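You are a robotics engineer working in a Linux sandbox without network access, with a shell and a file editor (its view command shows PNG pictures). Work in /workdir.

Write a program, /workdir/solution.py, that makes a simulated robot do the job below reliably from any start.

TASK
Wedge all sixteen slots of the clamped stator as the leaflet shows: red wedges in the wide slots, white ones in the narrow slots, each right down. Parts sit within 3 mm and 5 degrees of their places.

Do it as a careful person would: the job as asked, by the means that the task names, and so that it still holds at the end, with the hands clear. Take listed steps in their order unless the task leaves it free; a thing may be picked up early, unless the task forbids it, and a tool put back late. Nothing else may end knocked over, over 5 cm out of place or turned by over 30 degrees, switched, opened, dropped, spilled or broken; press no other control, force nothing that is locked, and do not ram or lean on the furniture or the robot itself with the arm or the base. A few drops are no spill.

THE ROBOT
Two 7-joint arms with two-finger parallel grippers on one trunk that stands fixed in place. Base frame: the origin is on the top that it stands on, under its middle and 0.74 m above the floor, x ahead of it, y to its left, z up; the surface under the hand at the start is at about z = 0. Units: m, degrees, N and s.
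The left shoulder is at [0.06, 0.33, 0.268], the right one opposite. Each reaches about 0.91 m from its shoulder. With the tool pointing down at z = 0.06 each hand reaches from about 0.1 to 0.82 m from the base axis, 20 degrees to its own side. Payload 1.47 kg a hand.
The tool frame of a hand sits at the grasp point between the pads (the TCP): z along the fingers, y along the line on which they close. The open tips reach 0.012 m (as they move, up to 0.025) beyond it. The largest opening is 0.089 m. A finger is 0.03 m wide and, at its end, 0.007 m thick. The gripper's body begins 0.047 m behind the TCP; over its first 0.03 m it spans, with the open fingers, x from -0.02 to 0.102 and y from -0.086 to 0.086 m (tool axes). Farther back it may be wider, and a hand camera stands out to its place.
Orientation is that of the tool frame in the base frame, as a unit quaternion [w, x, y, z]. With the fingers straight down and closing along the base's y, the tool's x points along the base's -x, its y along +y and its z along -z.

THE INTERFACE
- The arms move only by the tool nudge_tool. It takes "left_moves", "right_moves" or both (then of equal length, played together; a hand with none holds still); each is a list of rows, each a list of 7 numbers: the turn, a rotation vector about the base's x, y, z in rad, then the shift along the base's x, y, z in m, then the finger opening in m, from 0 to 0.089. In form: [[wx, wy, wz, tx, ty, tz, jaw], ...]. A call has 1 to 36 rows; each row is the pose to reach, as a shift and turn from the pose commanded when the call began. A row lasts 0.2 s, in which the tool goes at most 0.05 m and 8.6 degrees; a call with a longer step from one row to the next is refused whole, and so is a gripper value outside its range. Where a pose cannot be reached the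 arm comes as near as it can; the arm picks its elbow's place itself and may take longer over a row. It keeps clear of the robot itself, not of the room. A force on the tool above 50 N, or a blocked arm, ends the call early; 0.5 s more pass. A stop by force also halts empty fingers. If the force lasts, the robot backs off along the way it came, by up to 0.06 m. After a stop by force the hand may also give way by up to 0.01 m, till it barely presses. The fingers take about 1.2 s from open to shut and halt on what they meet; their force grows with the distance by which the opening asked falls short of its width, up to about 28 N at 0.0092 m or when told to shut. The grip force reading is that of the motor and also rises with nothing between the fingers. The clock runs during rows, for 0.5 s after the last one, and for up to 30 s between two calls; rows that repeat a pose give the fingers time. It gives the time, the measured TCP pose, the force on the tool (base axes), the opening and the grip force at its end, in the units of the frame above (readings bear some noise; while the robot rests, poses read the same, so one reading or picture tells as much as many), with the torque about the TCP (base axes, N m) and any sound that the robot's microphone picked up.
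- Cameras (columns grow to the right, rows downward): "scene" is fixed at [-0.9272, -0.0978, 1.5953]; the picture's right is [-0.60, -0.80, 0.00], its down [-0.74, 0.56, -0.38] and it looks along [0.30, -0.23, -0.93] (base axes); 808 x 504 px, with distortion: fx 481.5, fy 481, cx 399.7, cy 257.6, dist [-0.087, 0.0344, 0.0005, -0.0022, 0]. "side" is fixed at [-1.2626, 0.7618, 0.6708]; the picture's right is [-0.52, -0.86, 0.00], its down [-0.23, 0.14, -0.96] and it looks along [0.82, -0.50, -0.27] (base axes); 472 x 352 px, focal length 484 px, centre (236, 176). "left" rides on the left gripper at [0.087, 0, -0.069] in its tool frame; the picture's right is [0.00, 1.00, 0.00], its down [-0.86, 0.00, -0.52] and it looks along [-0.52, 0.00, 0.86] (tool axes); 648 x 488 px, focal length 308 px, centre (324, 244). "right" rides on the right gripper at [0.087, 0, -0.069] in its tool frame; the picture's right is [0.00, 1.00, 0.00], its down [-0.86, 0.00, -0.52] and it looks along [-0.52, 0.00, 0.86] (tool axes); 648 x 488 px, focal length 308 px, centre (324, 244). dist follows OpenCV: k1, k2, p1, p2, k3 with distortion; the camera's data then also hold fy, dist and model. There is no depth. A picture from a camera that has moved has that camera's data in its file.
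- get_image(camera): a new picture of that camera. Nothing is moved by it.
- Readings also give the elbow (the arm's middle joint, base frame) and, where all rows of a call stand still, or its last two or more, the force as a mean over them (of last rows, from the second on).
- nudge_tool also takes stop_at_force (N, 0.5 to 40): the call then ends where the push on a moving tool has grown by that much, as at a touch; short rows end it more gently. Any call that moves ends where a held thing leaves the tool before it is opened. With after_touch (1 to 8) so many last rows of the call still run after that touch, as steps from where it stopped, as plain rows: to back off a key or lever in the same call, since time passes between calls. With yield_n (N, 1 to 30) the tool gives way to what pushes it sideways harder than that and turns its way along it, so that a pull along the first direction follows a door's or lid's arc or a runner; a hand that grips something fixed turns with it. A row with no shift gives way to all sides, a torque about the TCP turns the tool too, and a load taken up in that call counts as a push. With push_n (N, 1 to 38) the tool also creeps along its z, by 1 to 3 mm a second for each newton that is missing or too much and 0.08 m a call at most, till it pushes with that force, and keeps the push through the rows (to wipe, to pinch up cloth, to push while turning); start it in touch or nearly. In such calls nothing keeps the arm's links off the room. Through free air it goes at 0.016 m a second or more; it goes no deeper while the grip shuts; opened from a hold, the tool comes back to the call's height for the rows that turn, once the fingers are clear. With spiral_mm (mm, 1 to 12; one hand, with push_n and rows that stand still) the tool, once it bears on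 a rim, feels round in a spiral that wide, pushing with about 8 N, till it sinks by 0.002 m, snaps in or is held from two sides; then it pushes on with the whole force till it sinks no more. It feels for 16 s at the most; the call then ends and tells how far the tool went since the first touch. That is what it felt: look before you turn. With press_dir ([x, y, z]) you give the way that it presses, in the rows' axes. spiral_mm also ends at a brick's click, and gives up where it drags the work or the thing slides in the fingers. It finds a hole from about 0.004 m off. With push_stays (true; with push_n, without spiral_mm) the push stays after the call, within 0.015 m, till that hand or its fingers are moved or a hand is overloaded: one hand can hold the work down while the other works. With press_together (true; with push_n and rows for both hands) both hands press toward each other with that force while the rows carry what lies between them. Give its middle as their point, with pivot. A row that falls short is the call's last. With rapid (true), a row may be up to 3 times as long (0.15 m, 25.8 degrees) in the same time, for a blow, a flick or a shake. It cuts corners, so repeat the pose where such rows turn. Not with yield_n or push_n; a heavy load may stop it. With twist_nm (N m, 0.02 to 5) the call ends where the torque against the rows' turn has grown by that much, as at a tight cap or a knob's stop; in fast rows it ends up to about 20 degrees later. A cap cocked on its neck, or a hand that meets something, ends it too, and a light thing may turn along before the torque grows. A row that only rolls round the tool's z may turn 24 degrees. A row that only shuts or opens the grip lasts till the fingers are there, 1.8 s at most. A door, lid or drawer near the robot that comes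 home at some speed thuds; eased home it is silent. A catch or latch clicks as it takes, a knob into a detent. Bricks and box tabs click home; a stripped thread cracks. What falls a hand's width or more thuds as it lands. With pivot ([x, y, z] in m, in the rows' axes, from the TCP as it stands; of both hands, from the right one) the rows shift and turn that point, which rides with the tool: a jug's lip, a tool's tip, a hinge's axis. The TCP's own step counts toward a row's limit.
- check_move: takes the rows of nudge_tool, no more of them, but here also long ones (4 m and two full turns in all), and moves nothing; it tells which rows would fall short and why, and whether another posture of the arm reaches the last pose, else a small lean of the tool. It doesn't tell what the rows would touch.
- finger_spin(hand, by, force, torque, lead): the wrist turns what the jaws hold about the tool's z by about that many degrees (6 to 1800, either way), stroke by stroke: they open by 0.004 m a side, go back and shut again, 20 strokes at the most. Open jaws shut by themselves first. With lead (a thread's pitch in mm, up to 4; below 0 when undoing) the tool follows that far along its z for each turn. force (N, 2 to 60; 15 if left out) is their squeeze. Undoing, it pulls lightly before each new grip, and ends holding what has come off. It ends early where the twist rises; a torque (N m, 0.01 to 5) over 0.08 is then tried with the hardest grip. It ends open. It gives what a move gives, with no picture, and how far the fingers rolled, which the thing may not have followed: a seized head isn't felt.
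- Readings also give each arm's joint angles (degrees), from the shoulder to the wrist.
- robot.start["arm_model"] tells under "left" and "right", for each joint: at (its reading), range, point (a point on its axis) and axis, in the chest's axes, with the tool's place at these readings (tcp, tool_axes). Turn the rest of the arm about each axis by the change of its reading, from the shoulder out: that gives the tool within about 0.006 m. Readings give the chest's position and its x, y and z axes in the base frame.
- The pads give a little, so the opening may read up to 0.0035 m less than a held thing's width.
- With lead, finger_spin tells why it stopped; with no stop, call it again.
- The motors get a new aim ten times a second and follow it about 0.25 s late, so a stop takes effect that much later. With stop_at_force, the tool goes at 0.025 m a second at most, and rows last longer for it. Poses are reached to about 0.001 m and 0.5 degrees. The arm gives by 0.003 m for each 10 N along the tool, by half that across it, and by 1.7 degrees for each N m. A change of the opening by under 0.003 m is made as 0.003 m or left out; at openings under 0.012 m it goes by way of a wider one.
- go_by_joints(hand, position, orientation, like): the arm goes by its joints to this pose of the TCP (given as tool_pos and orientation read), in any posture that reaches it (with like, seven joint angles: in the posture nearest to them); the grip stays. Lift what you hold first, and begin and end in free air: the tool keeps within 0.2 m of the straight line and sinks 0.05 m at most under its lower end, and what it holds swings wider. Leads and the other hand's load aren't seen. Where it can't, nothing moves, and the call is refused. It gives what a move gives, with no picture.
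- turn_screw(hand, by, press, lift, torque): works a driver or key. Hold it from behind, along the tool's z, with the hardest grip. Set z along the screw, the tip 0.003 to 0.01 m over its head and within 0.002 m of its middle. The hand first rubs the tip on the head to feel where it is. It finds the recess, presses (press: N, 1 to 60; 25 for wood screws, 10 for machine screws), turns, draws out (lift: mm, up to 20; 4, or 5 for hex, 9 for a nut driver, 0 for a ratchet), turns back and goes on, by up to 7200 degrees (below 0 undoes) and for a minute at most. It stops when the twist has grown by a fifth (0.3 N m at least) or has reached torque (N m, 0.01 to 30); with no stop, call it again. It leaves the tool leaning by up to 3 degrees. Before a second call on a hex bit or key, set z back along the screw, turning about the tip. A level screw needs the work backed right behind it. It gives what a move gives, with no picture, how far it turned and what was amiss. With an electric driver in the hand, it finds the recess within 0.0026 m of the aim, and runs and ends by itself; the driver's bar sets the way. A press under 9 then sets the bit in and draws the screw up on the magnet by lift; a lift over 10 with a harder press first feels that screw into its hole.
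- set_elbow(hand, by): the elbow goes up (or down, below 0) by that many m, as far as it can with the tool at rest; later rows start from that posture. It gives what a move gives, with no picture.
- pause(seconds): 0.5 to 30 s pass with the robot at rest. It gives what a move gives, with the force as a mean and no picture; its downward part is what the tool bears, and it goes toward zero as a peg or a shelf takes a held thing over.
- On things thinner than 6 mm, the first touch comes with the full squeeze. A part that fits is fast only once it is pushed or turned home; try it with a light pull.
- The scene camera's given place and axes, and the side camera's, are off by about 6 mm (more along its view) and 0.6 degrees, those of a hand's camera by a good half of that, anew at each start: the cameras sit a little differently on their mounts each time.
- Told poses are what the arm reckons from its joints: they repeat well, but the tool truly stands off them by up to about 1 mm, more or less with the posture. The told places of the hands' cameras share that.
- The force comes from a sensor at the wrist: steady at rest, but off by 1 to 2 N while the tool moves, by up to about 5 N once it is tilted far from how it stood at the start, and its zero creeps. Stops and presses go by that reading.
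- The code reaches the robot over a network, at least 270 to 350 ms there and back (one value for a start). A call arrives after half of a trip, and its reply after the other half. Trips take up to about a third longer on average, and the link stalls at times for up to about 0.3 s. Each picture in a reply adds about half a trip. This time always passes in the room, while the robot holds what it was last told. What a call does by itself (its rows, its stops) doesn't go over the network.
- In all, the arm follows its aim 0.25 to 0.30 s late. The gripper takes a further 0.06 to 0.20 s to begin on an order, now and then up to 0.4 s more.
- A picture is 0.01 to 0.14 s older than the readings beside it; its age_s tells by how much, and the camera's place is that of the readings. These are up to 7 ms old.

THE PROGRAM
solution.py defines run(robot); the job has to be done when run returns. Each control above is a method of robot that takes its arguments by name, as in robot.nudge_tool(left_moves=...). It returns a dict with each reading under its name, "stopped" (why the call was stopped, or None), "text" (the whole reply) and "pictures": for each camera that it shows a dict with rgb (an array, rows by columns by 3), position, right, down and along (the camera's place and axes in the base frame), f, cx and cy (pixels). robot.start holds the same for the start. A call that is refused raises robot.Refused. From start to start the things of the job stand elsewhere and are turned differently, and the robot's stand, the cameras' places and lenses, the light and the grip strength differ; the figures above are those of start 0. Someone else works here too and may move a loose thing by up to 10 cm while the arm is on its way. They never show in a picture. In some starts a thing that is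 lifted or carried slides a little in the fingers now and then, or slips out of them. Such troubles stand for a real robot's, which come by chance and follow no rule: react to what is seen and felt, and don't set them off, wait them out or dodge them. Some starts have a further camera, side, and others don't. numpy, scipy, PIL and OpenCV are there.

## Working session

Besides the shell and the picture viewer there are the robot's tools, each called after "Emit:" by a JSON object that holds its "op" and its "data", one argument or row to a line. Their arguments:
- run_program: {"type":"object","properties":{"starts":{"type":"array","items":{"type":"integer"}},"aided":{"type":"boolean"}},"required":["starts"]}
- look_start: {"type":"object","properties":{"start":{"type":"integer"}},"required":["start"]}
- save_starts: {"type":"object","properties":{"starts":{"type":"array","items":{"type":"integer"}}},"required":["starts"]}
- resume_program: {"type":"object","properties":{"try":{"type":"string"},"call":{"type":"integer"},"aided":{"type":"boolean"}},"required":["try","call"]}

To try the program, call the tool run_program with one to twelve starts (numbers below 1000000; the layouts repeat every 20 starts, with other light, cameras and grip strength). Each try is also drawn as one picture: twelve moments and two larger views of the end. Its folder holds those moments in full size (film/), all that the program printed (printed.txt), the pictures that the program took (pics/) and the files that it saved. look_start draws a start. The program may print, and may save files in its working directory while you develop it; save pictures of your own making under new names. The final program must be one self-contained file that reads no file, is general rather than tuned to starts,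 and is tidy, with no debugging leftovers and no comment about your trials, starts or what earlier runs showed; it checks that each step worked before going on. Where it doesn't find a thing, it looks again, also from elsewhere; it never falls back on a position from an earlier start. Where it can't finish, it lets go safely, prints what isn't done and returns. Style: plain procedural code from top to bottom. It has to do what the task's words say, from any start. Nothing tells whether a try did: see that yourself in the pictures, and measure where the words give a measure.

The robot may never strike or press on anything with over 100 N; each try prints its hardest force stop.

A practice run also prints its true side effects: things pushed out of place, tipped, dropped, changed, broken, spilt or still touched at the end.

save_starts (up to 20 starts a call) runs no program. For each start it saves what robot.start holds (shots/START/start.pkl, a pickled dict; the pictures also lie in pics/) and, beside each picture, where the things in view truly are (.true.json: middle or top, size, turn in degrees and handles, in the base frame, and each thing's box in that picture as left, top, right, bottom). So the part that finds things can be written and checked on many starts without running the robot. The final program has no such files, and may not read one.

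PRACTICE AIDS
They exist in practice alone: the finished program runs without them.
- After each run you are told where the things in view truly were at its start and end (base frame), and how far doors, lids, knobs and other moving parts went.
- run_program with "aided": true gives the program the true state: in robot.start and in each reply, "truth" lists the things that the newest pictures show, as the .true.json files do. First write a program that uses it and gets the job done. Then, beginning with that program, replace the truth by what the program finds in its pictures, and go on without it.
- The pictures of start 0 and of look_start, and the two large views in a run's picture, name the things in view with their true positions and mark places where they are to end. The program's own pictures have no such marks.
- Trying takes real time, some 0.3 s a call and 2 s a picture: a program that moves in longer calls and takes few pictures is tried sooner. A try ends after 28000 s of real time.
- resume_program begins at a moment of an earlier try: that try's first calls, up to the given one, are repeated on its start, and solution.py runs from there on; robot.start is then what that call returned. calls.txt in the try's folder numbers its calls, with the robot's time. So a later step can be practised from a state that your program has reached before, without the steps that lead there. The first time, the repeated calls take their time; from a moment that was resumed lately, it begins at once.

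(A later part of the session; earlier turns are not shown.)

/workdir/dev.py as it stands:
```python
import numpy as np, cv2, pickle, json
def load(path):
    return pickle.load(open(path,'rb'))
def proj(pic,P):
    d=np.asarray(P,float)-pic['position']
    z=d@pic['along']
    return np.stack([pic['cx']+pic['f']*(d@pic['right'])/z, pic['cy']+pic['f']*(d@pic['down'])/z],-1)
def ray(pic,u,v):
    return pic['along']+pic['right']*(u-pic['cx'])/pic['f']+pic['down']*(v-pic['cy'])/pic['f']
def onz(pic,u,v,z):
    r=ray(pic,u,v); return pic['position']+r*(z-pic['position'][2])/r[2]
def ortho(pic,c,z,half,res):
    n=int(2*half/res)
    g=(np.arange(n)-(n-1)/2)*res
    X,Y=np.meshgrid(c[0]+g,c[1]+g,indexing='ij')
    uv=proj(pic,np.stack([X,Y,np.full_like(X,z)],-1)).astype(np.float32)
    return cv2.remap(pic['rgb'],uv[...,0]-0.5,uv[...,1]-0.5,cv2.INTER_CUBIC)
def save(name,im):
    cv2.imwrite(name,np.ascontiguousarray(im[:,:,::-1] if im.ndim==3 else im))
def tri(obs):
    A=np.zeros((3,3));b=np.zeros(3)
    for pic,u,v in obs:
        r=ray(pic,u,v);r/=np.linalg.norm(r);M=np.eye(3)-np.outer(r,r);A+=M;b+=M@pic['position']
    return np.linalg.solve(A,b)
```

View /workdir/view/a.png

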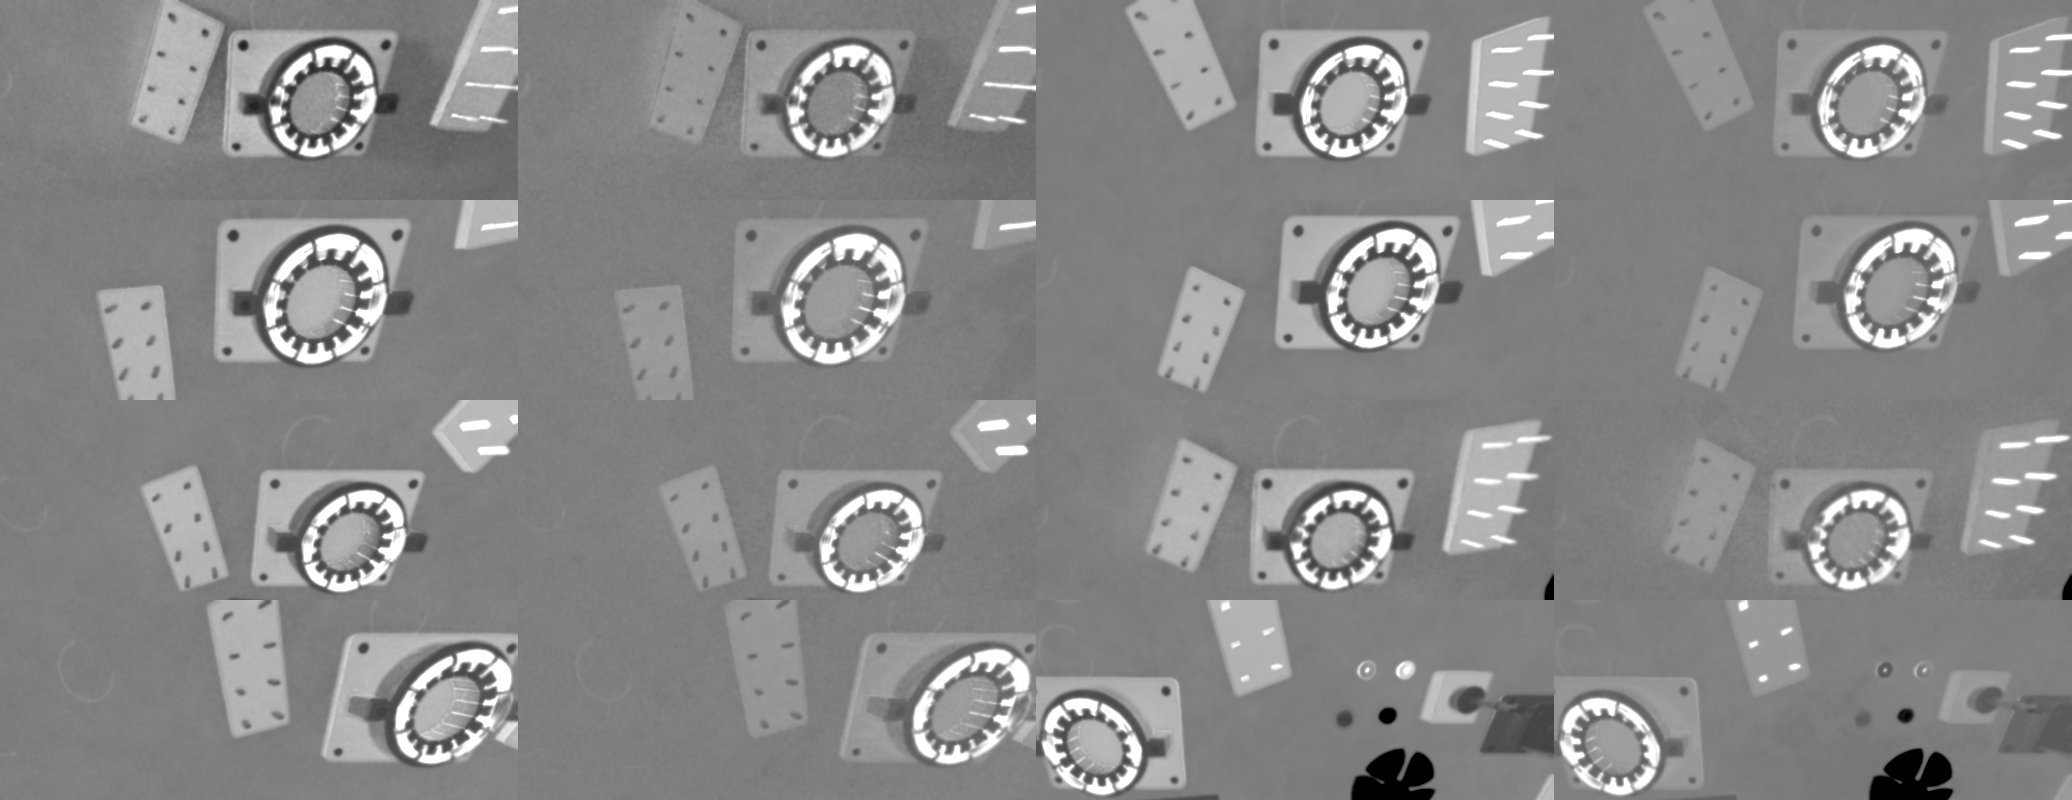

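```bash
cd /workdir; cat > main.py <<'EOF'
"""Wedge the sixteen slots of the clamped stator: the red wedges first, then the white ones."""
import cv2
import numpy as np
from scipy.optimize import least_squares
from scipy.spatial.transform import Rotation

# The parts (m). Slots count anticlockwise and come in pairs, wide and narrow by turns.
FACE_Z = 0.070
FLOOR_Z = 0.026
BORE = 0.03285
LIP = 0.03585
NECK = 0.00116
SLOT_RADIUS = 0.0372
SLOT_ANGLES = np.radians(11.25 + 22.5 * np.arange(16))
SLOT_COLOURS = ['red' if k % 4 in (0, 3) else 'white' for k in range(16)]
SLOT_HALF_WIDTH = {'red': 0.0043, 'white': 0.0031}
PLATE_HALF = np.array([0.072, 0.097])
WEDGE_LENGTH = 0.052
BLOCK_HALF = np.array([0.035, 0.070])
BLOCK_Z = 0.018
POCKETS = np.array([[x, y] for y in (-0.054, -0.018, 0.018, 0.054) for x in (-0.019, 0.019)])

# The hand and the heights of its TCP (m).
FINGER_REACH = 0.0245
OPEN, AJAR, SHUT = 0.089, 0.018, 0.0
SURVEY_Z = 0.30
CARRY_Z = 0.160
PEEK_Z = 0.100
GRASP_Z = 0.062
UP = np.array([0.0, 0.0, 1.0])


class Trouble(Exception):
    """A step has failed and cannot be mended."""


# ---------------------------------------------------------------- geometry

def turn(angle):
    """The rotation by an angle about the vertical."""
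    return Rotation.from_rotvec(angle * UP).as_matrix()


def attitude(yaw, pitch=0.0):
    """The tool's axes with the fingers down, pitched about the closing line, then yawed."""
    return turn(yaw) @ Rotation.from_rotvec([0, pitch, 0]).as_matrix() @ np.diag([-1.0, 1.0, -1.0])


def at(point, z):
    return np.array([point[0], point[1], z])


def place(pose, xy, z):
    """Points given in the flat frame pose = (x, y, yaw), in the base frame at the height z."""
    xy = np.asarray(xy, float)
    c, s = np.cos(pose[2]), np.sin(pose[2])
    x, y = pose[0] + c * xy[..., 0] - s * xy[..., 1], pose[1] + s * xy[..., 0] + c * xy[..., 1]
    return np.stack([x, y, z + np.zeros_like(x)], -1)


def local(pose, points):
    """The flat coordinates of base-frame points in the frame pose = (x, y, yaw)."""
    return (np.asarray(points)[..., :2] - pose[:2]) @ turn(pose[2])[:2, :2]


def heading(angle):
    return np.array([np.cos(angle), np.sin(angle), 0.0])


def handy_yaw(arm, yaw):
    """Of the two yaws that put the jaws on the same line, the one that suits this arm's wrist."""
    middle = arm['side'] * np.radians(60)
    return middle + (yaw - middle + np.pi / 2) % np.pi - np.pi / 2


# ---------------------------------------------------------------- moving

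def read(arm, reply):
    name = arm['name']
    w, x, y, z = reply[name + '_orientation']
    arm['pos'] = np.array(reply[name + '_tool_pos'])
    arm['rot'] = Rotation.from_quat([x, y, z, w]).as_matrix()
    arm['width'] = reply[name + '_width']
    arm['force'] = np.array(reply[name + '_ft_force'])


def new_arm(robot, name, side):
    arm = {'name': name, 'side': side, 'jaw': OPEN, 'mount': np.zeros(6)}
    read(arm, robot.start)
    arm['aim'], arm['aim_rot'] = arm['pos'], arm['rot']
    return arm


def move(robot, arm, *stops, rot=None, jaw=None, step=0.03, rest=1, touch=None):
    """Go through the stops, turning to rot on the longest leg. Gives why it was stopped, or None."""
    rot = arm['aim_rot'] if rot is None else rot
    arm['jaw'] = arm['jaw'] if jaw is None else jaw
    corners = np.array([arm['aim'], *(stops or [arm['aim']])]) - arm['aim']
    lengths = np.linalg.norm(np.diff(corners, axis=0), axis=1)
    twist = Rotation.from_matrix(rot @ arm['aim_rot'].T).as_rotvec()
    turning = int(np.argmax(np.linalg.norm(np.diff(corners[:, :2], axis=0), axis=1)))
    rows = []
    for leg, length in enumerate(lengths):
        count = max(1, length / step, np.linalg.norm(twist) / np.radians(8) * (leg == turning))
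        for share in np.arange(1, np.ceil(count) + 1) / np.ceil(count):
            turned = share if leg == turning else float(leg > turning)
            rows.append([*(twist * turned), *(corners[leg] + share * (corners[leg + 1] - corners[leg]))])
        rows += [rows[-1]] * (1 if leg < len(lengths) - 1 else rest)
    origin, origin_rot = arm['aim'], arm['aim_rot']
    options = {} if touch is None else {'stop_at_force': touch}
    for first in range(0, len(rows), 36):
        done_rot = Rotation.from_matrix(arm['aim_rot'] @ origin_rot.T)
        batch = [[*(Rotation.from_rotvec(row[:3]) * done_rot.inv()).as_rotvec(),
                  *(origin + row[3:] - arm['aim']), arm['jaw']] for row in rows[first:first + 36]]
        reply = robot.nudge_tool(**{arm['name'] + '_moves': np.array(batch).tolist()}, **options)
        read(arm, reply)
        if reply['stopped']:
            arm['aim'], arm['aim_rot'] = arm['pos'], arm['rot']
            return reply['stopped']
        arm['aim'] = arm['aim'] + batch[-1][3:6]
        arm['aim_rot'] = Rotation.from_rotvec(batch[-1][:3]).as_matrix() @ arm['aim_rot']
    if np.linalg.norm(arm['force']) < 2.0:
        drift = Rotation.from_matrix(arm['rot'] @ arm['aim_rot'].T).as_rotvec()
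        arm['aim'] = arm['aim'] + 0.2 * (arm['pos'] - arm['aim'])
        arm['aim_rot'] = Rotation.from_rotvec(0.2 * drift).as_matrix() @ arm['aim_rot']
    return None


def travel(robot, arm, goal, rot, jaw=None, clear=CARRY_Z):
    """Rise to a clear height, go across and come down on the goal."""
    height = max(clear, goal[2])
    stops = [at(goal, height)]
    if arm['aim'][2] < height - 0.002:
        stops.insert(0, at(arm['aim'], height))
    if goal[2] < height - 0.002:
        stops.append(goal)
    return move(robot, arm, *stops, rot=rot, jaw=jaw, rest=2)


def park(robot, arm):
    travel(robot, arm, np.array([0.27, 0.36 * arm['side'], SURVEY_Z]), attitude(0.0), OPEN)


# ---------------------------------------------------------------- pictures

def remount(view, mount):
    """The view with the camera's shift and turn on its mount applied to its told pose."""
    axes = view['told_axes']
    return dict(view, pos=view['told_pos'] + axes @ mount[:3],
                axes=axes @ Rotation.from_rotvec(mount[3:]).as_matrix())


def project(view, points):
    seen = (np.asarray(points) - view['pos']) @ view['axes']
    return view['centre'] + view['f'] * seen[..., :2] / np.maximum(seen[..., 2:], 1e-3)


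def sample(view, layer, points):
    """A layer of the view at points in the base frame; zero outside the picture."""
    pixels = project(view, points).astype(np.float32)
    grid = pixels.reshape(-1, pixels.shape[-2], 2)
    values = cv2.remap(view[layer], grid[..., 0], grid[..., 1], cv2.INTER_LINEAR)
    return values.reshape(pixels.shape[:-1])


def finger_mask(view, arm):
    """One where the picture shows the room, zero where it shows the hand's own fingers."""
    free = np.ones(view['grey'].shape, np.uint8)
    half = arm['width'] / 2
    tip = FINGER_REACH - 0.011 * (arm['width'] / OPEN) ** 3
    for sign in (-1, 1):
        for inner, outer, back, front in ((-0.002, 0.010, -0.045, tip + 0.003),
                                          (0.0, 0.016, -0.045, tip - 0.018),
                                          (0.0, 0.040, -0.060, tip - 0.036)):
            box = [[x, sign * (half + y), z] for x in (-0.018, 0.018) for y in (inner, outer) for z in (back, front)]
            outline = cv2.convexHull(project(view, arm['pos'] + box @ arm['rot'].T).astype(np.int32))
            cv2.fillConvexPoly(free, outline, 0)
    free[[0, -1], :] = free[:, [0, -1]] = 0
    return free.astype(np.float32)


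def make_view(picture, arm):
    rgb = picture['rgb']
    centre = np.array([picture['cx'], picture['cy']]) - 0.5
    if picture.get('dist') is not None:
        lens = np.array([[picture['f'], 0, centre[0]], [0, picture.get('fy', picture['f']), centre[1]], [0, 0, 1]])
        ideal = np.array([[picture['f'], 0, centre[0]], [0, picture['f'], centre[1]], [0, 0, 1]])
        rgb = cv2.undistort(rgb, lens, np.asarray(picture['dist'], float), None, ideal)
    soft = cv2.GaussianBlur(rgb.astype(np.float32), (0, 0), 0.7)
    logs = np.log(soft + 8)
    axes = np.stack([picture['right'], picture['down'], picture['along']], 1)
    view = {'told_pos': np.array(picture['position']), 'told_axes': Rotation.from_matrix(axes).as_matrix(),
            'f': picture['f'], 'centre': centre, 'grey': np.sqrt(soft.mean(2)), 'blue': logs[..., 2].copy(),
            'warm': logs[..., 0] - logs[..., 2], 'red': logs[..., 0] - logs[..., 1]}
    view = remount(view, arm['mount'])
    view['free'] = finger_mask(view, arm)
    return view


def look(robot, arm):
    return make_view(robot.get_image(camera=arm['name'])['pictures'][arm['name']], arm)


def ground(middle, half, pitch, z):
    """A level square grid of points; rows run along x, columns along y."""
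    steps = np.arange(-round(half / pitch), round(half / pitch) + 1) * pitch
    x, y = np.meshgrid(middle[0] + steps, middle[1] + steps, indexing='ij')
    return np.stack([x, y, np.full_like(x, z)], -1)


def correlate(image, kernel):
    return cv2.filter2D(image.astype(np.float32), -1, kernel.astype(np.float32), borderType=cv2.BORDER_CONSTANT)


def find_edges(view, layer, points, normals, reach, least):
    """Near each point, the pixel where the layer rises most along the normal, the edge's normal
    in the picture, and a weight that is zero where no edge shows."""
    shifts = np.linspace(-reach, reach, 31)
    line = points[:, None] + shifts[:, None] * normals[:, None]
    span = 0.8 * np.linalg.norm(points - view['pos'], axis=1)[:, None, None] / view['f'] * normals[:, None]
    rise = sample(view, layer, line + span) - sample(view, layer, line - span)
    best, where = rise.max(1), rise.argmax(1)
    crest = np.clip(rise - 0.7 * best[:, None], 0, None) + 1e-12
    found = points + (crest @ shifts / crest.sum(1))[:, None] * normals
    along = project(view, points + 1e-4 * np.cross(normals, UP)) - project(view, points)
    across = along[:, ::-1] * [-1, 1] / np.linalg.norm(along, axis=1)[:, None]
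    visible = sample(view, 'free', line).min(1) > 0.99
    weights = visible * (best > least) * (where > 0) * (where < 30) * np.clip(best / (5 * least), 0, 1)
    return project(view, found), across, weights, visible


def fit_outline(view, layer, outline, pose, reaches, least, loose):
    """Fit pose = (x, y, yaw, z) so that the outline lies on the picture's edges; only the entries
    listed in loose change. Gives the pose, the share of the outline that fits, and those edges."""
    pose = np.array(pose, float)
    for reach in reaches:
        points = place(pose, outline[:, :2], pose[3] + outline[:, 2])
        normals = place([0, 0, pose[2]], outline[:, 3:5], 0.0)
        pixels, across, weights, visible = find_edges(view, layer, points, normals, reach, least)
        if np.count_nonzero(weights) < 20:
            return pose, 0.0, None

        def misses(trial):
            return ((project(view, place(trial, outline[:, :2], trial[3] + outline[:, 2])) - pixels) * across).sum(1)

        for _ in range(4):
            miss = misses(pose)
            slopes = np.stack([(misses(pose + 1e-5 * np.eye(4)[k]) - miss) / 1e-5 for k in loose], 1)
            weighted = slopes.T * weights / (1 + (miss / (500 * reach)) ** 2)
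            pose[loose] -= np.linalg.solve(weighted @ slopes + 1e-3 * np.eye(len(loose)), weighted @ miss)
    good = (weights > 0) & (np.abs(misses(pose)) < 0.9)
    return pose, good.sum() / max(visible.sum(), len(outline) / 3), (outline[good], pixels[good], across[good])


# ---------------------------------------------------------------- the stator

def stator_outline(filled=()):
    """Edge points of the teeth, as (x, y, z, normal toward the steel)."""
    rows = []
    for k, angle in enumerate(SLOT_ANGLES):
        out, side = heading(angle), heading(angle + np.pi / 2)
        half = SLOT_HALF_WIDTH[SLOT_COLOURS[k]]
        for arc in angle + np.radians(np.linspace(4, 18.5, 9)):
            rows.append([*(BORE * heading(arc)), *heading(arc)[:2]])
        for sign in (-1, 1):
            for depth in (0.0009, 0.0015, 0.0021):
                rows.append([*((BORE + depth) * out + sign * NECK * side), *(sign * side[:2])])
            if k not in filled:
                for offset in np.arange(0.002, half - 0.0005, 0.0006):
                    rows.append([*(LIP * out + sign * offset * side), *(-out[:2])])
                for depth in (0.0009, 0.0015):
                    rows.append([*((LIP + depth) * out + sign * half * side), *(sign * side[:2])])
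    return np.array(rows)


def spot_winding(views):
    """The middle of the copper ring that all the views agree on, or None."""
    grid = ground([0.33, 0.0], 0.40, 0.002, FACE_Z + 0.008)
    radius = np.linalg.norm(ground([0, 0], 0.076, 0.002, 0.0), axis=-1)
    ring = (radius > 0.047) & (radius < 0.056)
    rest = (radius < 0.030) | ((radius > 0.066) & (radius < 0.076))
    scores = []
    for view in views:
        copper = np.clip((sample(view, 'red', grid) - np.median(view['red']) - 0.15) / 0.15, 0, 1)
        scores.append(correlate(copper * sample(view, 'free', grid), ring / ring.sum() - rest / rest.sum()))
    score = np.min(scores, axis=0)
    return grid[np.unravel_index(score.argmax(), score.shape)] if score.max() > 0.45 else None


def match_teeth(view, near, yaws, filled=()):
    """Search around a point for the stator's face, then fit it. Gives what fit_outline gives."""
    outline, pitch = stator_outline(filled), 0.0005
    images = []
    for z in FACE_Z + np.arange(-0.009, 0.0091, 0.003):
        grid = ground(near, 0.058, pitch, z)
        grey = sample(view, 'grey', grid)
        grey = cv2.GaussianBlur(grey, (0, 0), 1.0) - cv2.GaussianBlur(grey, (0, 0), 6.0)
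        images.append((np.tanh(grey) * sample(view, 'free', grid), grid))
    best, start = -np.inf, None
    for yaw in yaws:
        kernel = np.zeros((161, 161), np.float32)
        for sign in (-1, 1):
            cells = place([0, 0, yaw], outline[:, :2] + sign * 0.0008 * outline[:, 3:5], 0.0)[:, :2] / pitch
            np.add.at(kernel, tuple(np.rint(cells + 80).astype(int).T), sign)
        for image, grid in images:
            score = cv2.matchTemplate(image, kernel, cv2.TM_CCORR)
            if score.max() > best:
                x, y, z = grid[80:, 80:][np.unravel_index(score.argmax(), score.shape)]
                best, start = score.max(), [x, y, yaw, z]
    return fit_outline(view, 'grey', outline, start, (0.002, 0.0014, 0.001, 0.0008), 0.15, [0, 1, 2, 3])


def wide_slot_yaw(view, pose):
    """The stator's yaw, stepped by whole slots until the slots counted as wide are the wide ones."""
    beside = [[LIP + depth, sign * 0.0037] for depth in (0.001, 0.0015, 0.002) for sign in (-1, 1)]
    steel = np.array([sample(view, 'grey', place([*pose[:2], pose[2] + angle], beside, pose[3])).mean()
                      for angle in SLOT_ANGLES])
    wide = np.array(SLOT_COLOURS) == 'red'
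    steps = min(range(-2, 2), key=lambda k: np.roll(steel, -k)[wide].mean())
    return pose[2] + steps * np.pi / 8


def survey(robot, arm, x, y):
    travel(robot, arm, np.array([x, y, SURVEY_Z]), attitude(0.0, np.radians(30)), OPEN)
    return look(robot, arm)


def find_stator(robot, arms):
    for x, y in ((0.36, 0.0), (0.42, 0.04), (0.28, -0.04), (0.36, 0.12), (0.36, -0.12)):
        order = sorted(arms, key=lambda arm: -arm['side'] * (y - arms[0]['aim'][1] / 2 - arms[1]['aim'][1] / 2))
        middle = spot_winding([survey(robot, arm, x, y + 0.16 * arm['side']) for arm in order])
        if middle is not None:
            return middle
    raise Trouble('the stator was not found')


def calibrate(robot, arm, middle, filled):
    """Look at the stator from several sides; find its pose and how the camera sits on its mount."""
    sightings, yaws = [], np.radians(np.arange(-11.25, 11.25, 1.25))
    for yaw, pitch, ahead, z in ((0, 30, 0.035, 0.15), (0, 0, 0.02, 0.14), (65, 0, 0.02, 0.19),
                                 (90, 30, 0.035, 0.15), (135, 0, 0.02, 0.14), (90, 0, 0.02, 0.14)):
        yaw = arm['side'] * np.radians(yaw)
        travel(robot, arm, at(middle + ahead * heading(yaw), z), attitude(yaw, np.radians(pitch)), OPEN, 0.14)
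        view = look(robot, arm)
        pose, share, edges = match_teeth(view, middle, yaws, filled)
        if not sightings and share > 0.4:
            yaws = [wide_slot_yaw(view, pose)]
            pose, share, edges = match_teeth(view, middle, yaws, filled)
        if share > 0.55:
            sightings.append((view, pose, edges))
            middle, yaws = at(pose, 0.0), [pose[2]]
    if len(sightings) < 4:
        raise Trouble('the slots of the stator cannot be made out')

    def misses(values):
        stator, mount, offsets = values[:4], values[4:10], values[11:].reshape(-1, 3)
        parts = [offsets.ravel() / 0.00005, mount[:3] / 0.001, mount[3:] / 0.002, [(stator[3] - FACE_Z) / 0.0001]]
        for (view, _, (outline, pixels, across)), offset in zip(sightings, offsets):
            points = place(stator, outline[:, :2] + values[10] * outline[:, 3:5], stator[3]) + offset
            parts.append(((project(remount(view, mount), points) - pixels) * across).sum(1))
        return np.concatenate(parts)

    values = least_squares(misses, [*sightings[0][1], *np.zeros(7 + 3 * len(sightings))], x_scale='jac').x
    arm['stator'], arm['mount'] = values[:4], values[4:10]


# ---------------------------------------------------------------- the blocks

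def block_outline(view, pose):
    """Edge points of the block's silhouette, as (x, y, z, normal toward the wood)."""
    camera, rows = local(pose, view['pos']), []
    for axis in (0, 1):
        for sign in (-1, 1):
            out, along = sign * np.eye(2)[axis], np.eye(2)[1 - axis]
            z = 0.0 if camera @ out > BLOCK_HALF[axis] else BLOCK_Z
            for offset in np.arange(0.004 - BLOCK_HALF[1 - axis], BLOCK_HALF[1 - axis] - 0.003, 0.002):
                rows.append([*(BLOCK_HALF * out + offset * along), z, *(-out)])
    return np.array(rows)


def fit_block(view, pose):
    """The block's pose (x, y, yaw) near a guess, or None if its outline is not there."""
    fitted, share, _ = fit_outline(view, 'warm', block_outline(view, pose), [*pose, 0.0],
                                   (0.007, 0.005, 0.003, 0.002), 0.03, [0, 1, 2])
    return fitted[:3] if share > 0.55 else None


def standing_wedges(view, pose, colour):
    """The numbers of the block's pockets in which a wedge of this colour is seen."""
    wood = place(pose, [[x, y] for x in np.linspace(-0.028, 0.028, 9) for y in (-0.036, 0.0, 0.036)], BLOCK_Z)
    wood = wood[sample(view, 'free', wood) > 0.99]
    if len(wood) < 5:
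        return []
    shift = np.linspace(-0.0015, 0.0015, 5)
    bars = place(pose, POCKETS[:, None, None] + np.stack([0 * shift, shift], 1)[:, None] + np.zeros((8, 2)),
                 np.linspace(0.023, 0.034, 8))
    level = {layer: sample(view, layer, bars) - np.median(sample(view, layer, wood))
             for layer in ('red', 'warm', 'blue')}
    if colour == 'red':
        likeness = level['red'] / 0.2
    else:
        likeness = np.minimum(-level['warm'] / 0.12, 1 + level['blue'] / 0.1)
    seen = np.median(likeness * sample(view, 'free', bars), axis=2).max(1)
    return [k for k in range(len(POCKETS)) if seen[k] > 1]


def spot_blocks(view, stator):
    """The poses of all wooden blocks of the right size in the view."""
    grid = ground([0.30, 0.0], 0.50, 0.0025, BLOCK_Z)
    free = sample(view, 'free', grid)
    warm = sample(view, 'warm', grid)
    wood = np.clip((warm - np.median(warm[free > 0.99]) - 0.06) / 0.1, 0, 1) * free
    wood[(np.abs(local(stator, grid)) < PLATE_HALF).all(-1)] = 0
    cells = ground([0, 0], 0.10, 0.0025, 0.0)
    yaws, scores = np.radians(np.arange(0, 180, 4)), []
    for yaw in yaws:
        beyond = (np.abs(local([0, 0, yaw], cells)) - BLOCK_HALF).max(-1)
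        inside, around = beyond < 0, (beyond > 0.002) & (beyond < 0.016)
        scores.append(correlate(wood, inside / inside.sum() - around / around.sum()))
    score, best_yaw = np.max(scores, axis=0), np.argmax(scores, axis=0)
    blocks = []
    while score.max() > 0.45:
        cell = np.unravel_index(score.argmax(), score.shape)
        pose = fit_block(view, np.array([*grid[cell][:2], yaws[best_yaw[cell]]]))
        if pose is not None:
            blocks.append(pose)
        score[np.linalg.norm(grid - grid[cell], axis=-1) < 0.06] = 0
    return blocks


def find_block(robot, arm, colour):
    """Look from above for the block with wedges of this colour. Gives its pose and their pockets."""
    stator = arm['stator']
    for ahead, aside in ((0.06, 0.16), (0.12, 0.24), (0.0, 0.08), (0.0, 0.28), (0.10, 0.0)):
        view = survey(robot, arm, stator[0] + ahead, stator[1] + aside * arm['side'])
        for pose in spot_blocks(view, stator):
            pockets = standing_wedges(view, pose, colour)
            if pockets:
                return pose, pockets
    return None, []


# ---------------------------------------------------------------- the job

def holding(arm):
    return 0.001 < arm['width'] < 0.005


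def take_wedge(robot, arm, colour):
    """Draw a wedge out of its block, held by its faces near the top. Tells whether that worked."""
    if not arm['pockets']:
        arm['block'], arm['pockets'] = find_block(robot, arm, colour)
        if not arm['pockets']:
            raise Trouble(f'no further {colour} wedge was found')
    pocket = arm['pockets'][0]
    rot = attitude(handy_yaw(arm, arm['block'][2]))
    travel(robot, arm, place(arm['block'], POCKETS[pocket], PEEK_Z), rot, AJAR)
    view = look(robot, arm)
    block = fit_block(view, arm['block'])
    if block is None or pocket not in standing_wedges(view, block, colour):
        arm['pockets'] = []
        return False
    arm['block'], rot = block, attitude(handy_yaw(arm, block[2]))
    grasp = place(block, POCKETS[pocket], GRASP_Z)
    move(robot, arm, at(grasp, GRASP_Z + 0.022), rot=rot, step=0.008, rest=0)
    if move(robot, arm, grasp, step=0.005, touch=5.0):
        move(robot, arm, at(arm['aim'], PEEK_Z))
        arm['pockets'] = []
        return False
    move(robot, arm, jaw=SHUT, rest=2)
    arm['hang'] = arm['pos'][2]
    if not holding(arm):
        move(robot, arm, jaw=AJAR, rest=1)
        arm['pockets'] = []
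        return False
    arm['pockets'].remove(pocket)
    move(robot, arm, at(grasp, GRASP_Z + 0.03), step=0.008, rest=0)
    return holding(arm)


def slot_pose(arm, stator, slot):
    """Where the slot's mouth is, the way outward there, and the tool's attitude for it."""
    angle = stator[2] + SLOT_ANGLES[slot]
    mouth = at(stator, stator[3]) + SLOT_RADIUS * heading(angle)
    return mouth, heading(angle), attitude(handy_yaw(arm, angle + np.pi / 2))


def insert_wedge(robot, arm, slot, filled):
    """Lead the held wedge into the slot and let it slide down. Tells whether it went in."""
    mouth, out, rot = slot_pose(arm, arm['stator'], slot)
    touching = mouth[2] + arm['hang']
    travel(robot, arm, at(mouth, touching + 0.008), rot)
    if not holding(arm):
        return False
    view = look(robot, arm)
    stator, share, _ = fit_outline(view, 'grey', stator_outline(filled), arm['stator'],
                                   (0.0014, 0.001, 0.0008), 0.15, [0, 1])
    if share > 0.3:
        mouth, out, rot = slot_pose(arm, stator, slot)
    for radial, sideways in ((0, 0), (-1, 0), (1, 0), (0, 2), (0, -2), (-2, 0), (2, 0)):
        aim = mouth + 0.001 * (radial * out + sideways * np.cross(UP, out))
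        move(robot, arm, at(aim, touching + 0.003), step=0.004, rest=0)
        move(robot, arm, at(aim, touching - 0.020), step=0.003, touch=5.0)
        if not holding(arm):
            return False
        if arm['pos'][2] < touching - 0.012:
            move(robot, arm, jaw=0.013, rest=2)
            move(robot, arm, at(arm['aim'], touching + 0.004), step=0.008, rest=0)
            return True
    raise Trouble(f'the wedge does not go into slot {slot}')


def press_home(robot, arm, slot):
    """Feel with the shut fingertips that the wedge is right down, and push it if it is not."""
    mouth, out, rot = slot_pose(arm, arm['stator'], slot)
    home = mouth[2] - FACE_Z + FLOOR_Z + WEDGE_LENGTH + FINGER_REACH
    above = mouth - 0.0045 * out
    move(robot, arm, at(above, arm['aim'][2]), jaw=SHUT, rest=2)
    for force in (5.0, 15.0):
        move(robot, arm, at(above, home - 0.004), step=0.004, touch=force, rest=2)
        if arm['pos'][2] < home + 0.0015:
            return True
    return False


def wedge_slots(robot, arm, colour, filled):
    arm['pockets'] = []
    for slot in range(16):
        if SLOT_COLOURS[slot] != colour:
            continue
        for _ in range(6):
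            if take_wedge(robot, arm, colour) and insert_wedge(robot, arm, slot, filled):
                if not press_home(robot, arm, slot):
                    raise Trouble(f'the wedge in slot {slot} does not go right down')
                filled.add(slot)
                break


def run(robot):
    arms = [new_arm(robot, 'left', 1), new_arm(robot, 'right', -1)]
    filled = set()
    middle = find_stator(robot, arms)
    park(robot, arms[1])
    for arm, colour in zip(arms, ('red', 'white')):
        try:
            calibrate(robot, arm, middle, filled)
            wedge_slots(robot, arm, colour, filled)
        except Trouble as trouble:
            print('Not done:', trouble)
        park(robot, arm)
    print('Slots wedged:', len(filled), 'of 16')
EOF
cat > t6.py <<'EOF'
from dev import load,json
import main as M, numpy as np, glob, os, time
np.set_printoptions(precision=1,suppress=True,linewidth=200)
class Rb: pass
for s in sorted(int(x) for x in os.listdir('shots')):
    rb=Rb();rb.start=load(f'shots/{s}/start.pkl')
    th={}
    for f in glob.glob(f'shots/{s}/pics/*.true.json'):
        for t in json.load(open(f))['things']: th[(t['name'],tuple(t.get('centre',[])))]=t
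    W=np.array([t['centre'][:2] for t in th.values() if t['name'].endswith('wedge')])
    out=f'{s:2d}'
    for h,sg in (('left',1),('right',-1)):
        arm=M.new_arm(rb,h,sg);v=M.make_view(rb.start['pictures'][h],arm)
        m=M.spot_winding([v]);st=np.array([*m[:2],0]) if m is not None else np.array([5,5,0.])
        out+=f' | {h[0]} {None if m is None else (m[:2]*1000).astype(int)}'
        for b in M.spot_blocks(v,st):
            P=M.place(b,M.POCKETS,0)[:,:2];e=np.median(np.linalg.norm(P[:,None]-W,axis=2).min(1))*1000
            out+=f" [e{e:.0f} r{len(M.standing_wedges(v,b,'red'))} w{len(M.standing_wedges(v,b,'white'))}]"
    print(out)
EOF
time python3 t6.py
```

```text
 0 | l [276 -88] [e3 r8 w0] [e2 r0 w2] | r [270 -94] [e8 r6 w0] [e6 r0 w4]
 1 | l None [e139 r1 w3] [e1 r7 w0] | r [274 -40]
 2 | l [274 -42] | r None [e142 r1 w4]
 3 | l [324 -38] | r [322 -42]
 4 | l None | r None [e230 r1 w3]
 5 | l None | r [324   8] [e1 r0 w8]
 6 | l [320  14] [e4 r7 w0] | r None [e184 r1 w3] [e134 r1 w3]
 7 | l [328  12] [e3 r6 w0] | r [324  12] [e2 r6 w0]
 8 | l None | r None
 9 | l [328 -42] | r [322 -40] [e4 r0 w8]
10 | l None [e352 r1 w0] | r [324 -92] [e2 r0 w8]
11 | l [328  62] [e4 r0 w0] | r None [e140 r1 w3]
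12 | l None [e1 r6 w0] | r [324   6]
13 | l None | r [330  12] [e5 r0 w7] [e6 r8 w0]
14 | l None | r None [e163 r0 w2]
15 | l [328  64] [e1 r8 w0] | r [326  58] [e6 r8 w0]
16 | l [322   6] | r [322  10]
17 | l [320  56] | r [324  58] [e3 r0 w3]
18 | l [328 -90] | r [322 -90] [e4 r0 w1] [e6 r8 w0]
19 | l [276 -38] [e4 r6 w0] | r None
20 | l None | r [270 -94] [e5 r0 w7]
21 | l None | r [276 -38]
23 | l [328 -42] | r [322 -44]
25 | l [326  14] | r [326   8] [e1 r0 w7]
27 | l [330   6] | r [326  14] [e4 r6 w0]
29 | l [328 -42] [e8 r0 w0] | r [326 -44] [e3 r0 w7]
30 | l None | r None
32 | l None | r None
33 | l [322   8] [e4 r0 w0] | r [328  12] [e6 r0 w7]
35 | l [328  64] | r [318  62]
36 | l [326  16] | r [324  12]
37 | l None [e196 r1 w2] | r None [e8 r0 w5]
38 | l [324 -92] | r [320 -86] [e3 r0 w8]
40 | l [688  14] | r None [e131 r0 w1]
45 | l None | r [326  14] [e4 r0 w7]
49 | l [330 -40] | r None
52 | l [318   4] | r [330   4]
53 | l [328  10] [e3 r8 w0] [e4 r0 w0] | r [320  10] [e4 r0 w7]
57 | l None | r [326  62] [e5 r0 w2]
58 | l [322 -86] | r [324 -92] [e2 r0 w1]
real	0m46.254s
user	0m44.723s
sys	0m1.711s
```

```bash
cd /workdir; cat > hooks.py <<'EOF'


# ---- practice hooks
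import pickle as _pk, traceback as _tb, sys as _sys
np.set_printoptions(precision=4, suppress=True, linewidth=200)
_L = {'n': 0, 'k': 0, 'truth': None, 'f': None}
def _log(*a):
    with open('log.txt', 'a') as f:
        print(*a, file=f)
class _R:
    def __init__(s, r):
        s.r, s.start, s.Refused = r, r.start, r.Refused
    def __getattr__(s, name):
        def call(**kw):
            rep = getattr(s.r, name)(**kw)
            _L['n'] += 1
            fr = _sys._getframe(1); st = []
            while fr and len(st) < 4:
                st.append(fr.f_code.co_name); fr = fr.f_back
            who = '<'.join(n for n in st if n not in ('move', 'look', '_look', 'w', 'run', '_run'))
            if name == 'get_image':
                _L['pic'] = rep['pictures'][kw['camera']]; _L['truth'] = rep.get('truth')
                _log(_L['n'], 'image', kw['camera'], who)
            else:
                h = kw.get('hand') or ('left' if 'left_moves' in kw else 'right')
                extra = [l for l in rep['text'].split('\n') if not l.startswith(('clock', 'left_', 'right_', 'chest', 'left joints', 'right joints'))]
                if name == 'check_move':
                    _log(_L['n'], name, who, rep['text'][:300]); return rep
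                _log(_L['n'], rep.get('clock'), name[:5], h[0], who, rep.get(h + '_tool_pos'), 'F', rep.get(h + '_ft_force'), 'w', rep.get(h + '_width'), [int(a) for a in rep.get(h + '_joint angles', [])], (rep['stopped'] or '')[:110], ' '.join(extra)[:200] if not rep['stopped'] else '')
            return rep
        return call
_look0 = look
def look(robot, arm):
    v = _look0(robot, arm)
    _pk.dump((_L['pic'], dict(arm), _L['truth'], _sys._getframe(1).f_code.co_name), open(f"v{_L['n']:04d}.pkl", 'wb'))
    if _L['truth']:
        odd = [(t['name'][:4], t['centre'], t['yaw'], t['tilt']) for t in _L['truth'] if t['name'].endswith('wedge') and not (t['tilt'] <= 2 and (abs(t['centre'][2] - 0.026) < 0.001 or abs(t['centre'][2] - 0.052) < 0.0015))]
        if odd: _log('      truth', odd)
    return v
def _wrap(name):
    f = globals()[name]
    def w(*a, **k):
        r = f(*a, **k)
        if name == 'fit_outline': _log('      fit', a[1], r[0] * [1000, 1000, 57.3, 1000], round(r[1], 2))
        elif name == 'calibrate': _log('      calibrated', a[1]['stator'] * [1000, 1000, 57.3, 1000], a[1]['mount'] * [1000, 1000, 1000, 57.3, 57.3, 57.3])
        else: _log('      ', name, '->', r)
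        return r
    globals()[name] = w
for _n in _WRAP:
    if _n in globals(): _wrap(_n)
_run0 = run
def run(robot):
    r = _R(robot)
    try:
        (_TEST if '_TEST' in globals() else _run0)(r)
    except Exception:
        _log(_tb.format_exc()); raise
    finally:
        if _L['truth']: _pk.dump(_L['truth'], open('truth.pkl', 'wb'))
EOF
cat > build.sh <<'EOF'
#!/bin/bash
cd /workdir
{ cat main.py; echo "_WRAP='fit_outline calibrate find_block spot_winding standing_wedges take_wedge insert_wedge press_home wedge_in_hand filled_slots spot_fallen'.split()"; [ -n "$1" ] && cat $1; cat hooks.py; } > solution.py
python3 -m py_compile solution.py
EOF
chmod +x build.sh; ./build.sh
```

```text
(no output)
```

Emit:
{"op": "run_program", "data": {
  "starts": [0],
  "aided": true
}}

```text
start 0: the program ran to its end; ended at 674 s after 297 calls; force stops 0; side effects: none; picture: runs/009_start0/film.png
truly, at the start (base frame, m): wide wedge middle [0.19, 0.153, 0.026], turned -94.0 degrees; wide wedge middle [0.187, 0.115, 0.026], turned -94.0 degrees; narrow wedge middle [0.207, -0.216, 0.026], turned -112.0 degrees; narrow wedge middle [0.193, -0.251, 0.026], turned -112.0 degrees; wide wedge middle [0.225, 0.15, 0.026], turned -94.0 degrees; wide wedge middle [0.223, 0.112, 0.026], turned -94.0 degrees; narrow wedge middle [0.241, -0.229, 0.026], turned -112.0 degrees; narrow wedge middle [0.227, -0.264, 0.026], turned -112.0 degrees; wide wedge middle [0.261, 0.148, 0.026], turned -94.0 degrees; wide wedge middle [0.259, 0.11, 0.026], turned -94.0 degrees; narrow wedge middle [0.274, -0.242, 0.026], turned -112.0 degrees; narrow wedge middle [0.26, -0.278, 0.026], turned -112.0 degrees; wide wedge middle [0.297, 0.145, 0.026], turned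 -94.0 degrees; wide wedge middle [0.295, 0.107, 0.026], turned -94.0 degrees; narrow wedge middle [0.308, -0.255, 0.026], turned -112.0 degrees; narrow wedge middle [0.294, -0.291, 0.026], turned -112.0 degrees
truly, at the end (base frame, m): wide wedge middle [0.312, -0.097, 0.052], turned -100.0 degrees; wide wedge middle [0.282, -0.126, 0.052], turned -168.0 degrees; narrow wedge middle [0.207, -0.216, 0.026], turned -112.0 degrees; narrow wedge middle [0.193, -0.251, 0.026], turned -112.0 degrees; wide wedge middle [0.268, -0.126, 0.052], turned 168.0 degrees; wide wedge middle [0.238, -0.097, 0.052], turned -79.0 degrees; narrow wedge middle [0.244, -0.11, 0.052], turned -56.0 degrees; narrow wedge middle [0.244, -0.069, 0.052], turned -123.0 degrees; wide wedge middle [0.239, -0.083, 0.052], turned -101.0 degrees; wide wedge middle [0.268, -0.053, 0.052], turned -168.0 degrees; narrow wedge middle [0.255, -0.059, 0.052], turned -146.0 degrees; narrow wedge middle [0.296, -0.059, 0.052], turned -34.0 degrees; wide wedge middle [0.282, -0.053, 0.052], turned 169.0 degrees; wide wedge middle [0.312, -0.082, 0.052], turned -82.0 degrees; narrow wedge middle [0.306, -0.069, 0.052], turned -56.0 degrees; narrow wedge middle [0.306, -0.111, 0.052], turned -124.0 degrees
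Slots wedged: 14 of 16
```

```bash
cd /workdir; d=$(ls -d runs/* | tail -1); wc -l $d/log.txt; head -75 $d/log.txt | cut -c1-190
```

```text
548 runs/009_start0/log.txt
1 2.3 nudge l travel<survey<find_stator [0.36, 0.1597, 0.2998] F [0.0, -0.9, 1.4] w 0.0888 [30, -2, -8, 107, 10, 102, -158]  
2 image left survey<find_stator
3 4.9 nudge r travel<survey<find_stator [0.3605, -0.16, 0.2996] F [0.2, 0.4, 0.0] w 0.0888 [70, -4, -47, 108, 8, 102, -156]  
4 image right survey<find_stator
       spot_winding -> [ 0.276 -0.09   0.078]
5 8.4 nudge r travel<park [0.2696, -0.3606, 0.2997] F [-0.2, 0.2, -0.1] w 0.0888 [46, -68, -28, 144, -27, 99, -149]  
6 11.7 nudge l travel<calibrate [0.3109, -0.0901, 0.15] F [0.0, -0.5, 1.9] w 0.0888 [43, 23, 6, 100, 20, 77, -138]  
7 image left calibrate
      fit grey [276.1107 -87.971    0.0739  71.8512] 0.99
      fit grey [276.1107 -87.971    0.0738  71.8513] 0.99
8 14.5 nudge l travel<calibrate [0.2962, -0.088, 0.1403] F [0.1, 0.0, 0.2] w 0.0888 [54, 8, 6, 122, 0, 49, -118]  
9 image left calibrate
      fit grey [275.2853 -88.2138   0.0243  71.6395] 0.94
10 18.8 nudge l travel<calibrate [0.2838, -0.07, 0.19] F [-0.3, -0.3, -0.1] w 0.0888 [53, 0, 7, 123, 0, 56, -54]  
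11 image left calibrate
      fit grey [275.3484 -89.8963   0.0292  72.0547] 0.98
12 21.7 nudge l travel<calibrate [0.2751, -0.0545, 0.1501] F [-0.2, 0.4, 0.1] w 0.0888 [64, -9, -4, 150, 47, 19, -72]  
13 image left calibrate
      fit grey [275.7832 -89.2699   0.0558  72.1885] 0.99
14 25.0 nudge l travel<calibrate [0.2621, -0.075, 0.1399] F [0.3, 0.2, -0.2] w 0.0888 [52, 3, 11, 128, -1, 48, 19]  
15 image left calibrate
      fit grey [276.7442 -90.821    0.0345  71.9783] 0.96
16 28.0 nudge l travel<calibrate [0.2772, -0.0709, 0.1396] F [0.1, -0.3, 0.0] w 0.0888 [48, 4, 12, 127, -1, 48, -27]  
17 image left calibrate
      fit grey [275.4682 -90.3975   0.0416  71.8694] 0.97
      calibrated [276.509  -89.0602  -0.04    70.1113] [-1.377   0.5205  2.0297  0.0937  0.143   0.1095]
18 33.7 nudge l travel<survey<find_block [0.3363, 0.0711, 0.3006] F [-0.1, -0.5, 1.7] w 0.0888 [39, 0, -7, 104, 16, 100, -148]  
19 image left survey<find_block
      fit warm [244.4959 131.46    86.46     0.    ] 0.4
      fit warm [ 251.4116 -251.4139   68.0014    0.    ] 0.69
       standing_wedges -> []
20 36.8 nudge l travel<survey<find_block [0.3965, 0.1517, 0.3] F [-0.3, -0.7, 1.4] w 0.0888 [32, 4, -12, 99, 11, 104, -159]  
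21 image left survey<find_block
      fit warm [243.6674 133.155   85.6292   0.    ] 0.79
      fit warm [ 255.7852 -216.5204   93.8442    0.    ] 0.18
       standing_wedges -> [0, 1, 2, 3, 4, 5, 6, 7]
       find_block -> (array([0.2437, 0.1332, 1.4944]), [0, 1, 2, 3, 4, 5, 6, 7])
22 42.2 nudge l travel<take_wedge [0.2959, 0.1099, 0.1001] F [-0.1, -0.6, 0.4] w 0.0176 [33, -16, 9, 156, 4, 39, -54]  
23 image left take_wedge
      fit warm [243.5144 130.6241  86.5207   0.    ] 0.74
       standing_wedges -> [0, 1, 2, 3, 4, 5, 6, 7]
24 44.2 nudge l take_wedge<wedge_slots [0.2959, 0.1085, 0.0835] F [-0.1, -0.1, 0.6] w 0.0176 [33, -12, 10, 157, 4, 35, -53]  
25 46.3 nudge l take_wedge<wedge_slots [0.2961, 0.1082, 0.0621] F [-0.5, 0.1, 0.3] w 0.0176 [33, -8, 10, 158, 3, 30, -53]  
26 48.3 nudge l take_wedge<wedge_slots [0.296, 0.1084, 0.062] F [-0.6, 0.1, 0.4] w 0.0027 [33, -8, 10, 158, 3, 30, -53]  
27 50.0 nudge l take_wedge<wedge_slots [0.2965, 0.1083, 0.0926] F [-0.3, -0.5, 0.1] w 0.0027 [33, -14, 10, 156, 4, 37, -53]  
       take_wedge -> True
28 54.0 nudge l travel<insert_wedge [0.3133, -0.0814, 0.14] F [-0.2, -0.3, 0.0] w 0.0027 [37, 9, 21, 121, -4, 49, -17]  
29 image left insert_wedge
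      truth [('wide', [0.313, -0.083, 0.104], -79.0, 0)]
      fit grey [276.5634 -89.0599  -0.04    70.1113] 0.9
30 55.8 nudge l insert_wedge<wedge_slots [0.3136, -0.0815, 0.1356] F [-0.4, -0.2, 0.1] w 0.0027 [37, 9, 21, 122, -4, 48, -17]  
31 58.5 nudge l insert_wedge<wedge_slots [0.3128, -0.0817, 0.1122] F [0.0, -0.7, 0.3] w 0.0027 [38, 12, 20, 123, -6, 45, -16]  
32 60.4 nudge l insert_wedge<wedge_slots [0.3128, -0.0817, 0.1121] F [0.1, -0.7, 0.2] w 0.0128 [38, 12, 20, 123, -6, 45, -16]  
33 61.8 nudge l insert_wedge<wedge_slots [0.3132, -0.0818, 0.1356] F [-0.4, -0.3, 0.4] w 0.0128 [37, 9, 21, 122, -4, 48, -17]  
       insert_wedge -> True
34 63.3 nudge l press_home<wedge_slots [0.3087, -0.0827, 0.1356] F [-0.1, -0.1, 0.3] w 0.0 [37, 9, 21, 122, -4, 48, -16]  
35 66.5 nudge l press_home<wedge_slots [0.3086, -0.083, 0.1021] F [-0.2, 0.0, 1.7] w 0.0 [38, 13, 21, 124, -6, 43, -15] stopped in row 12 (left hand): the force on the tool changed by as muc
       press_home -> True
36 70.6 nudge l travel<take_wedge [0.2984, 0.146, 0.1001] F [-0.2, -0.1, -0.2] w 0.0181 [30, -20, 7, 160, 4, 39, -59]  
37 image left take_wedge
      fit warm [243.5538 130.7048  86.4568   0.    ] 0.68
       standing_wedges -> [1, 2, 3, 4, 5, 6, 7]
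38 72.7 nudge l take_wedge<wedge_slots [0.2983, 0.1467, 0.0832] F [-0.3, 0.1, 0.0] w 0.0181 [30, -17, 8, 161, 4, 35, -59]  
39 74.8 nudge l take_wedge<wedge_slots [0.2993, 0.1461, 0.0619] F [-0.2, -0.2, 0.3] w 0.0181 [30, -13, 8, 162, 3, 30, -58]  
40 76.9 nudge l take_wedge<wedge_slots [0.2992, 0.1462, 0.0619] F [-0.8, -0.2, 0.4] w 0.0027 [30, -13, 8, 162, 3, 30, -58]  
41 78.5 nudge l take_wedge<wedge_slots [0.2986, 0.1465, 0.0921] F [-0.2, -0.1, 0.2] w 0.0027 [30, -19, 7, 161, 4, 37, -59]  
       take_wedge -> True
42 83.6 nudge l travel<insert_wedge [0.2839, -0.0522, 0.1399] F [-0.8, 0.0, 0.4] w 0.0027 [49, 1, 10, 130, 0, 47, -131]  
43 image left insert_wedge
      truth [('wide', [0.282, -0.052, 0.104], 169.0, 0)]
      fit grey [276.188  -88.902   -0.04    70.1113] 0.96
44 85.4 nudge l insert_wedge<wedge_slots [0.2836, -0.0521, 0.1347] F [-0.2, 0.0, 0.3] w 0.0027 [49, 2, 10, 131, 0, 46, -131]  
45 88.1 nudge l insert_wedge<wedge_slots [0.2837, -0.0528, 0.112] F [0.1, -0.2, 0.1] w 0.0027 [49, 4, 10, 132, -1, 42, -130]  
46 89.9 nudge l insert_wedge<wedge_slots [0.2837, -0.0528, 0.112] F [0.0, 0.0, 0.0] w 0.0128 [49, 4, 10, 132, -1, 42, -130]  
47 91.7 nudge l insert_wedge<wedge_slots [0.2839, -0.0526, 0.1359] F [-0.1, 0.0, 0.3] w 0.0128 [49, 2, 10, 130, 0, 46, -131]  
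```

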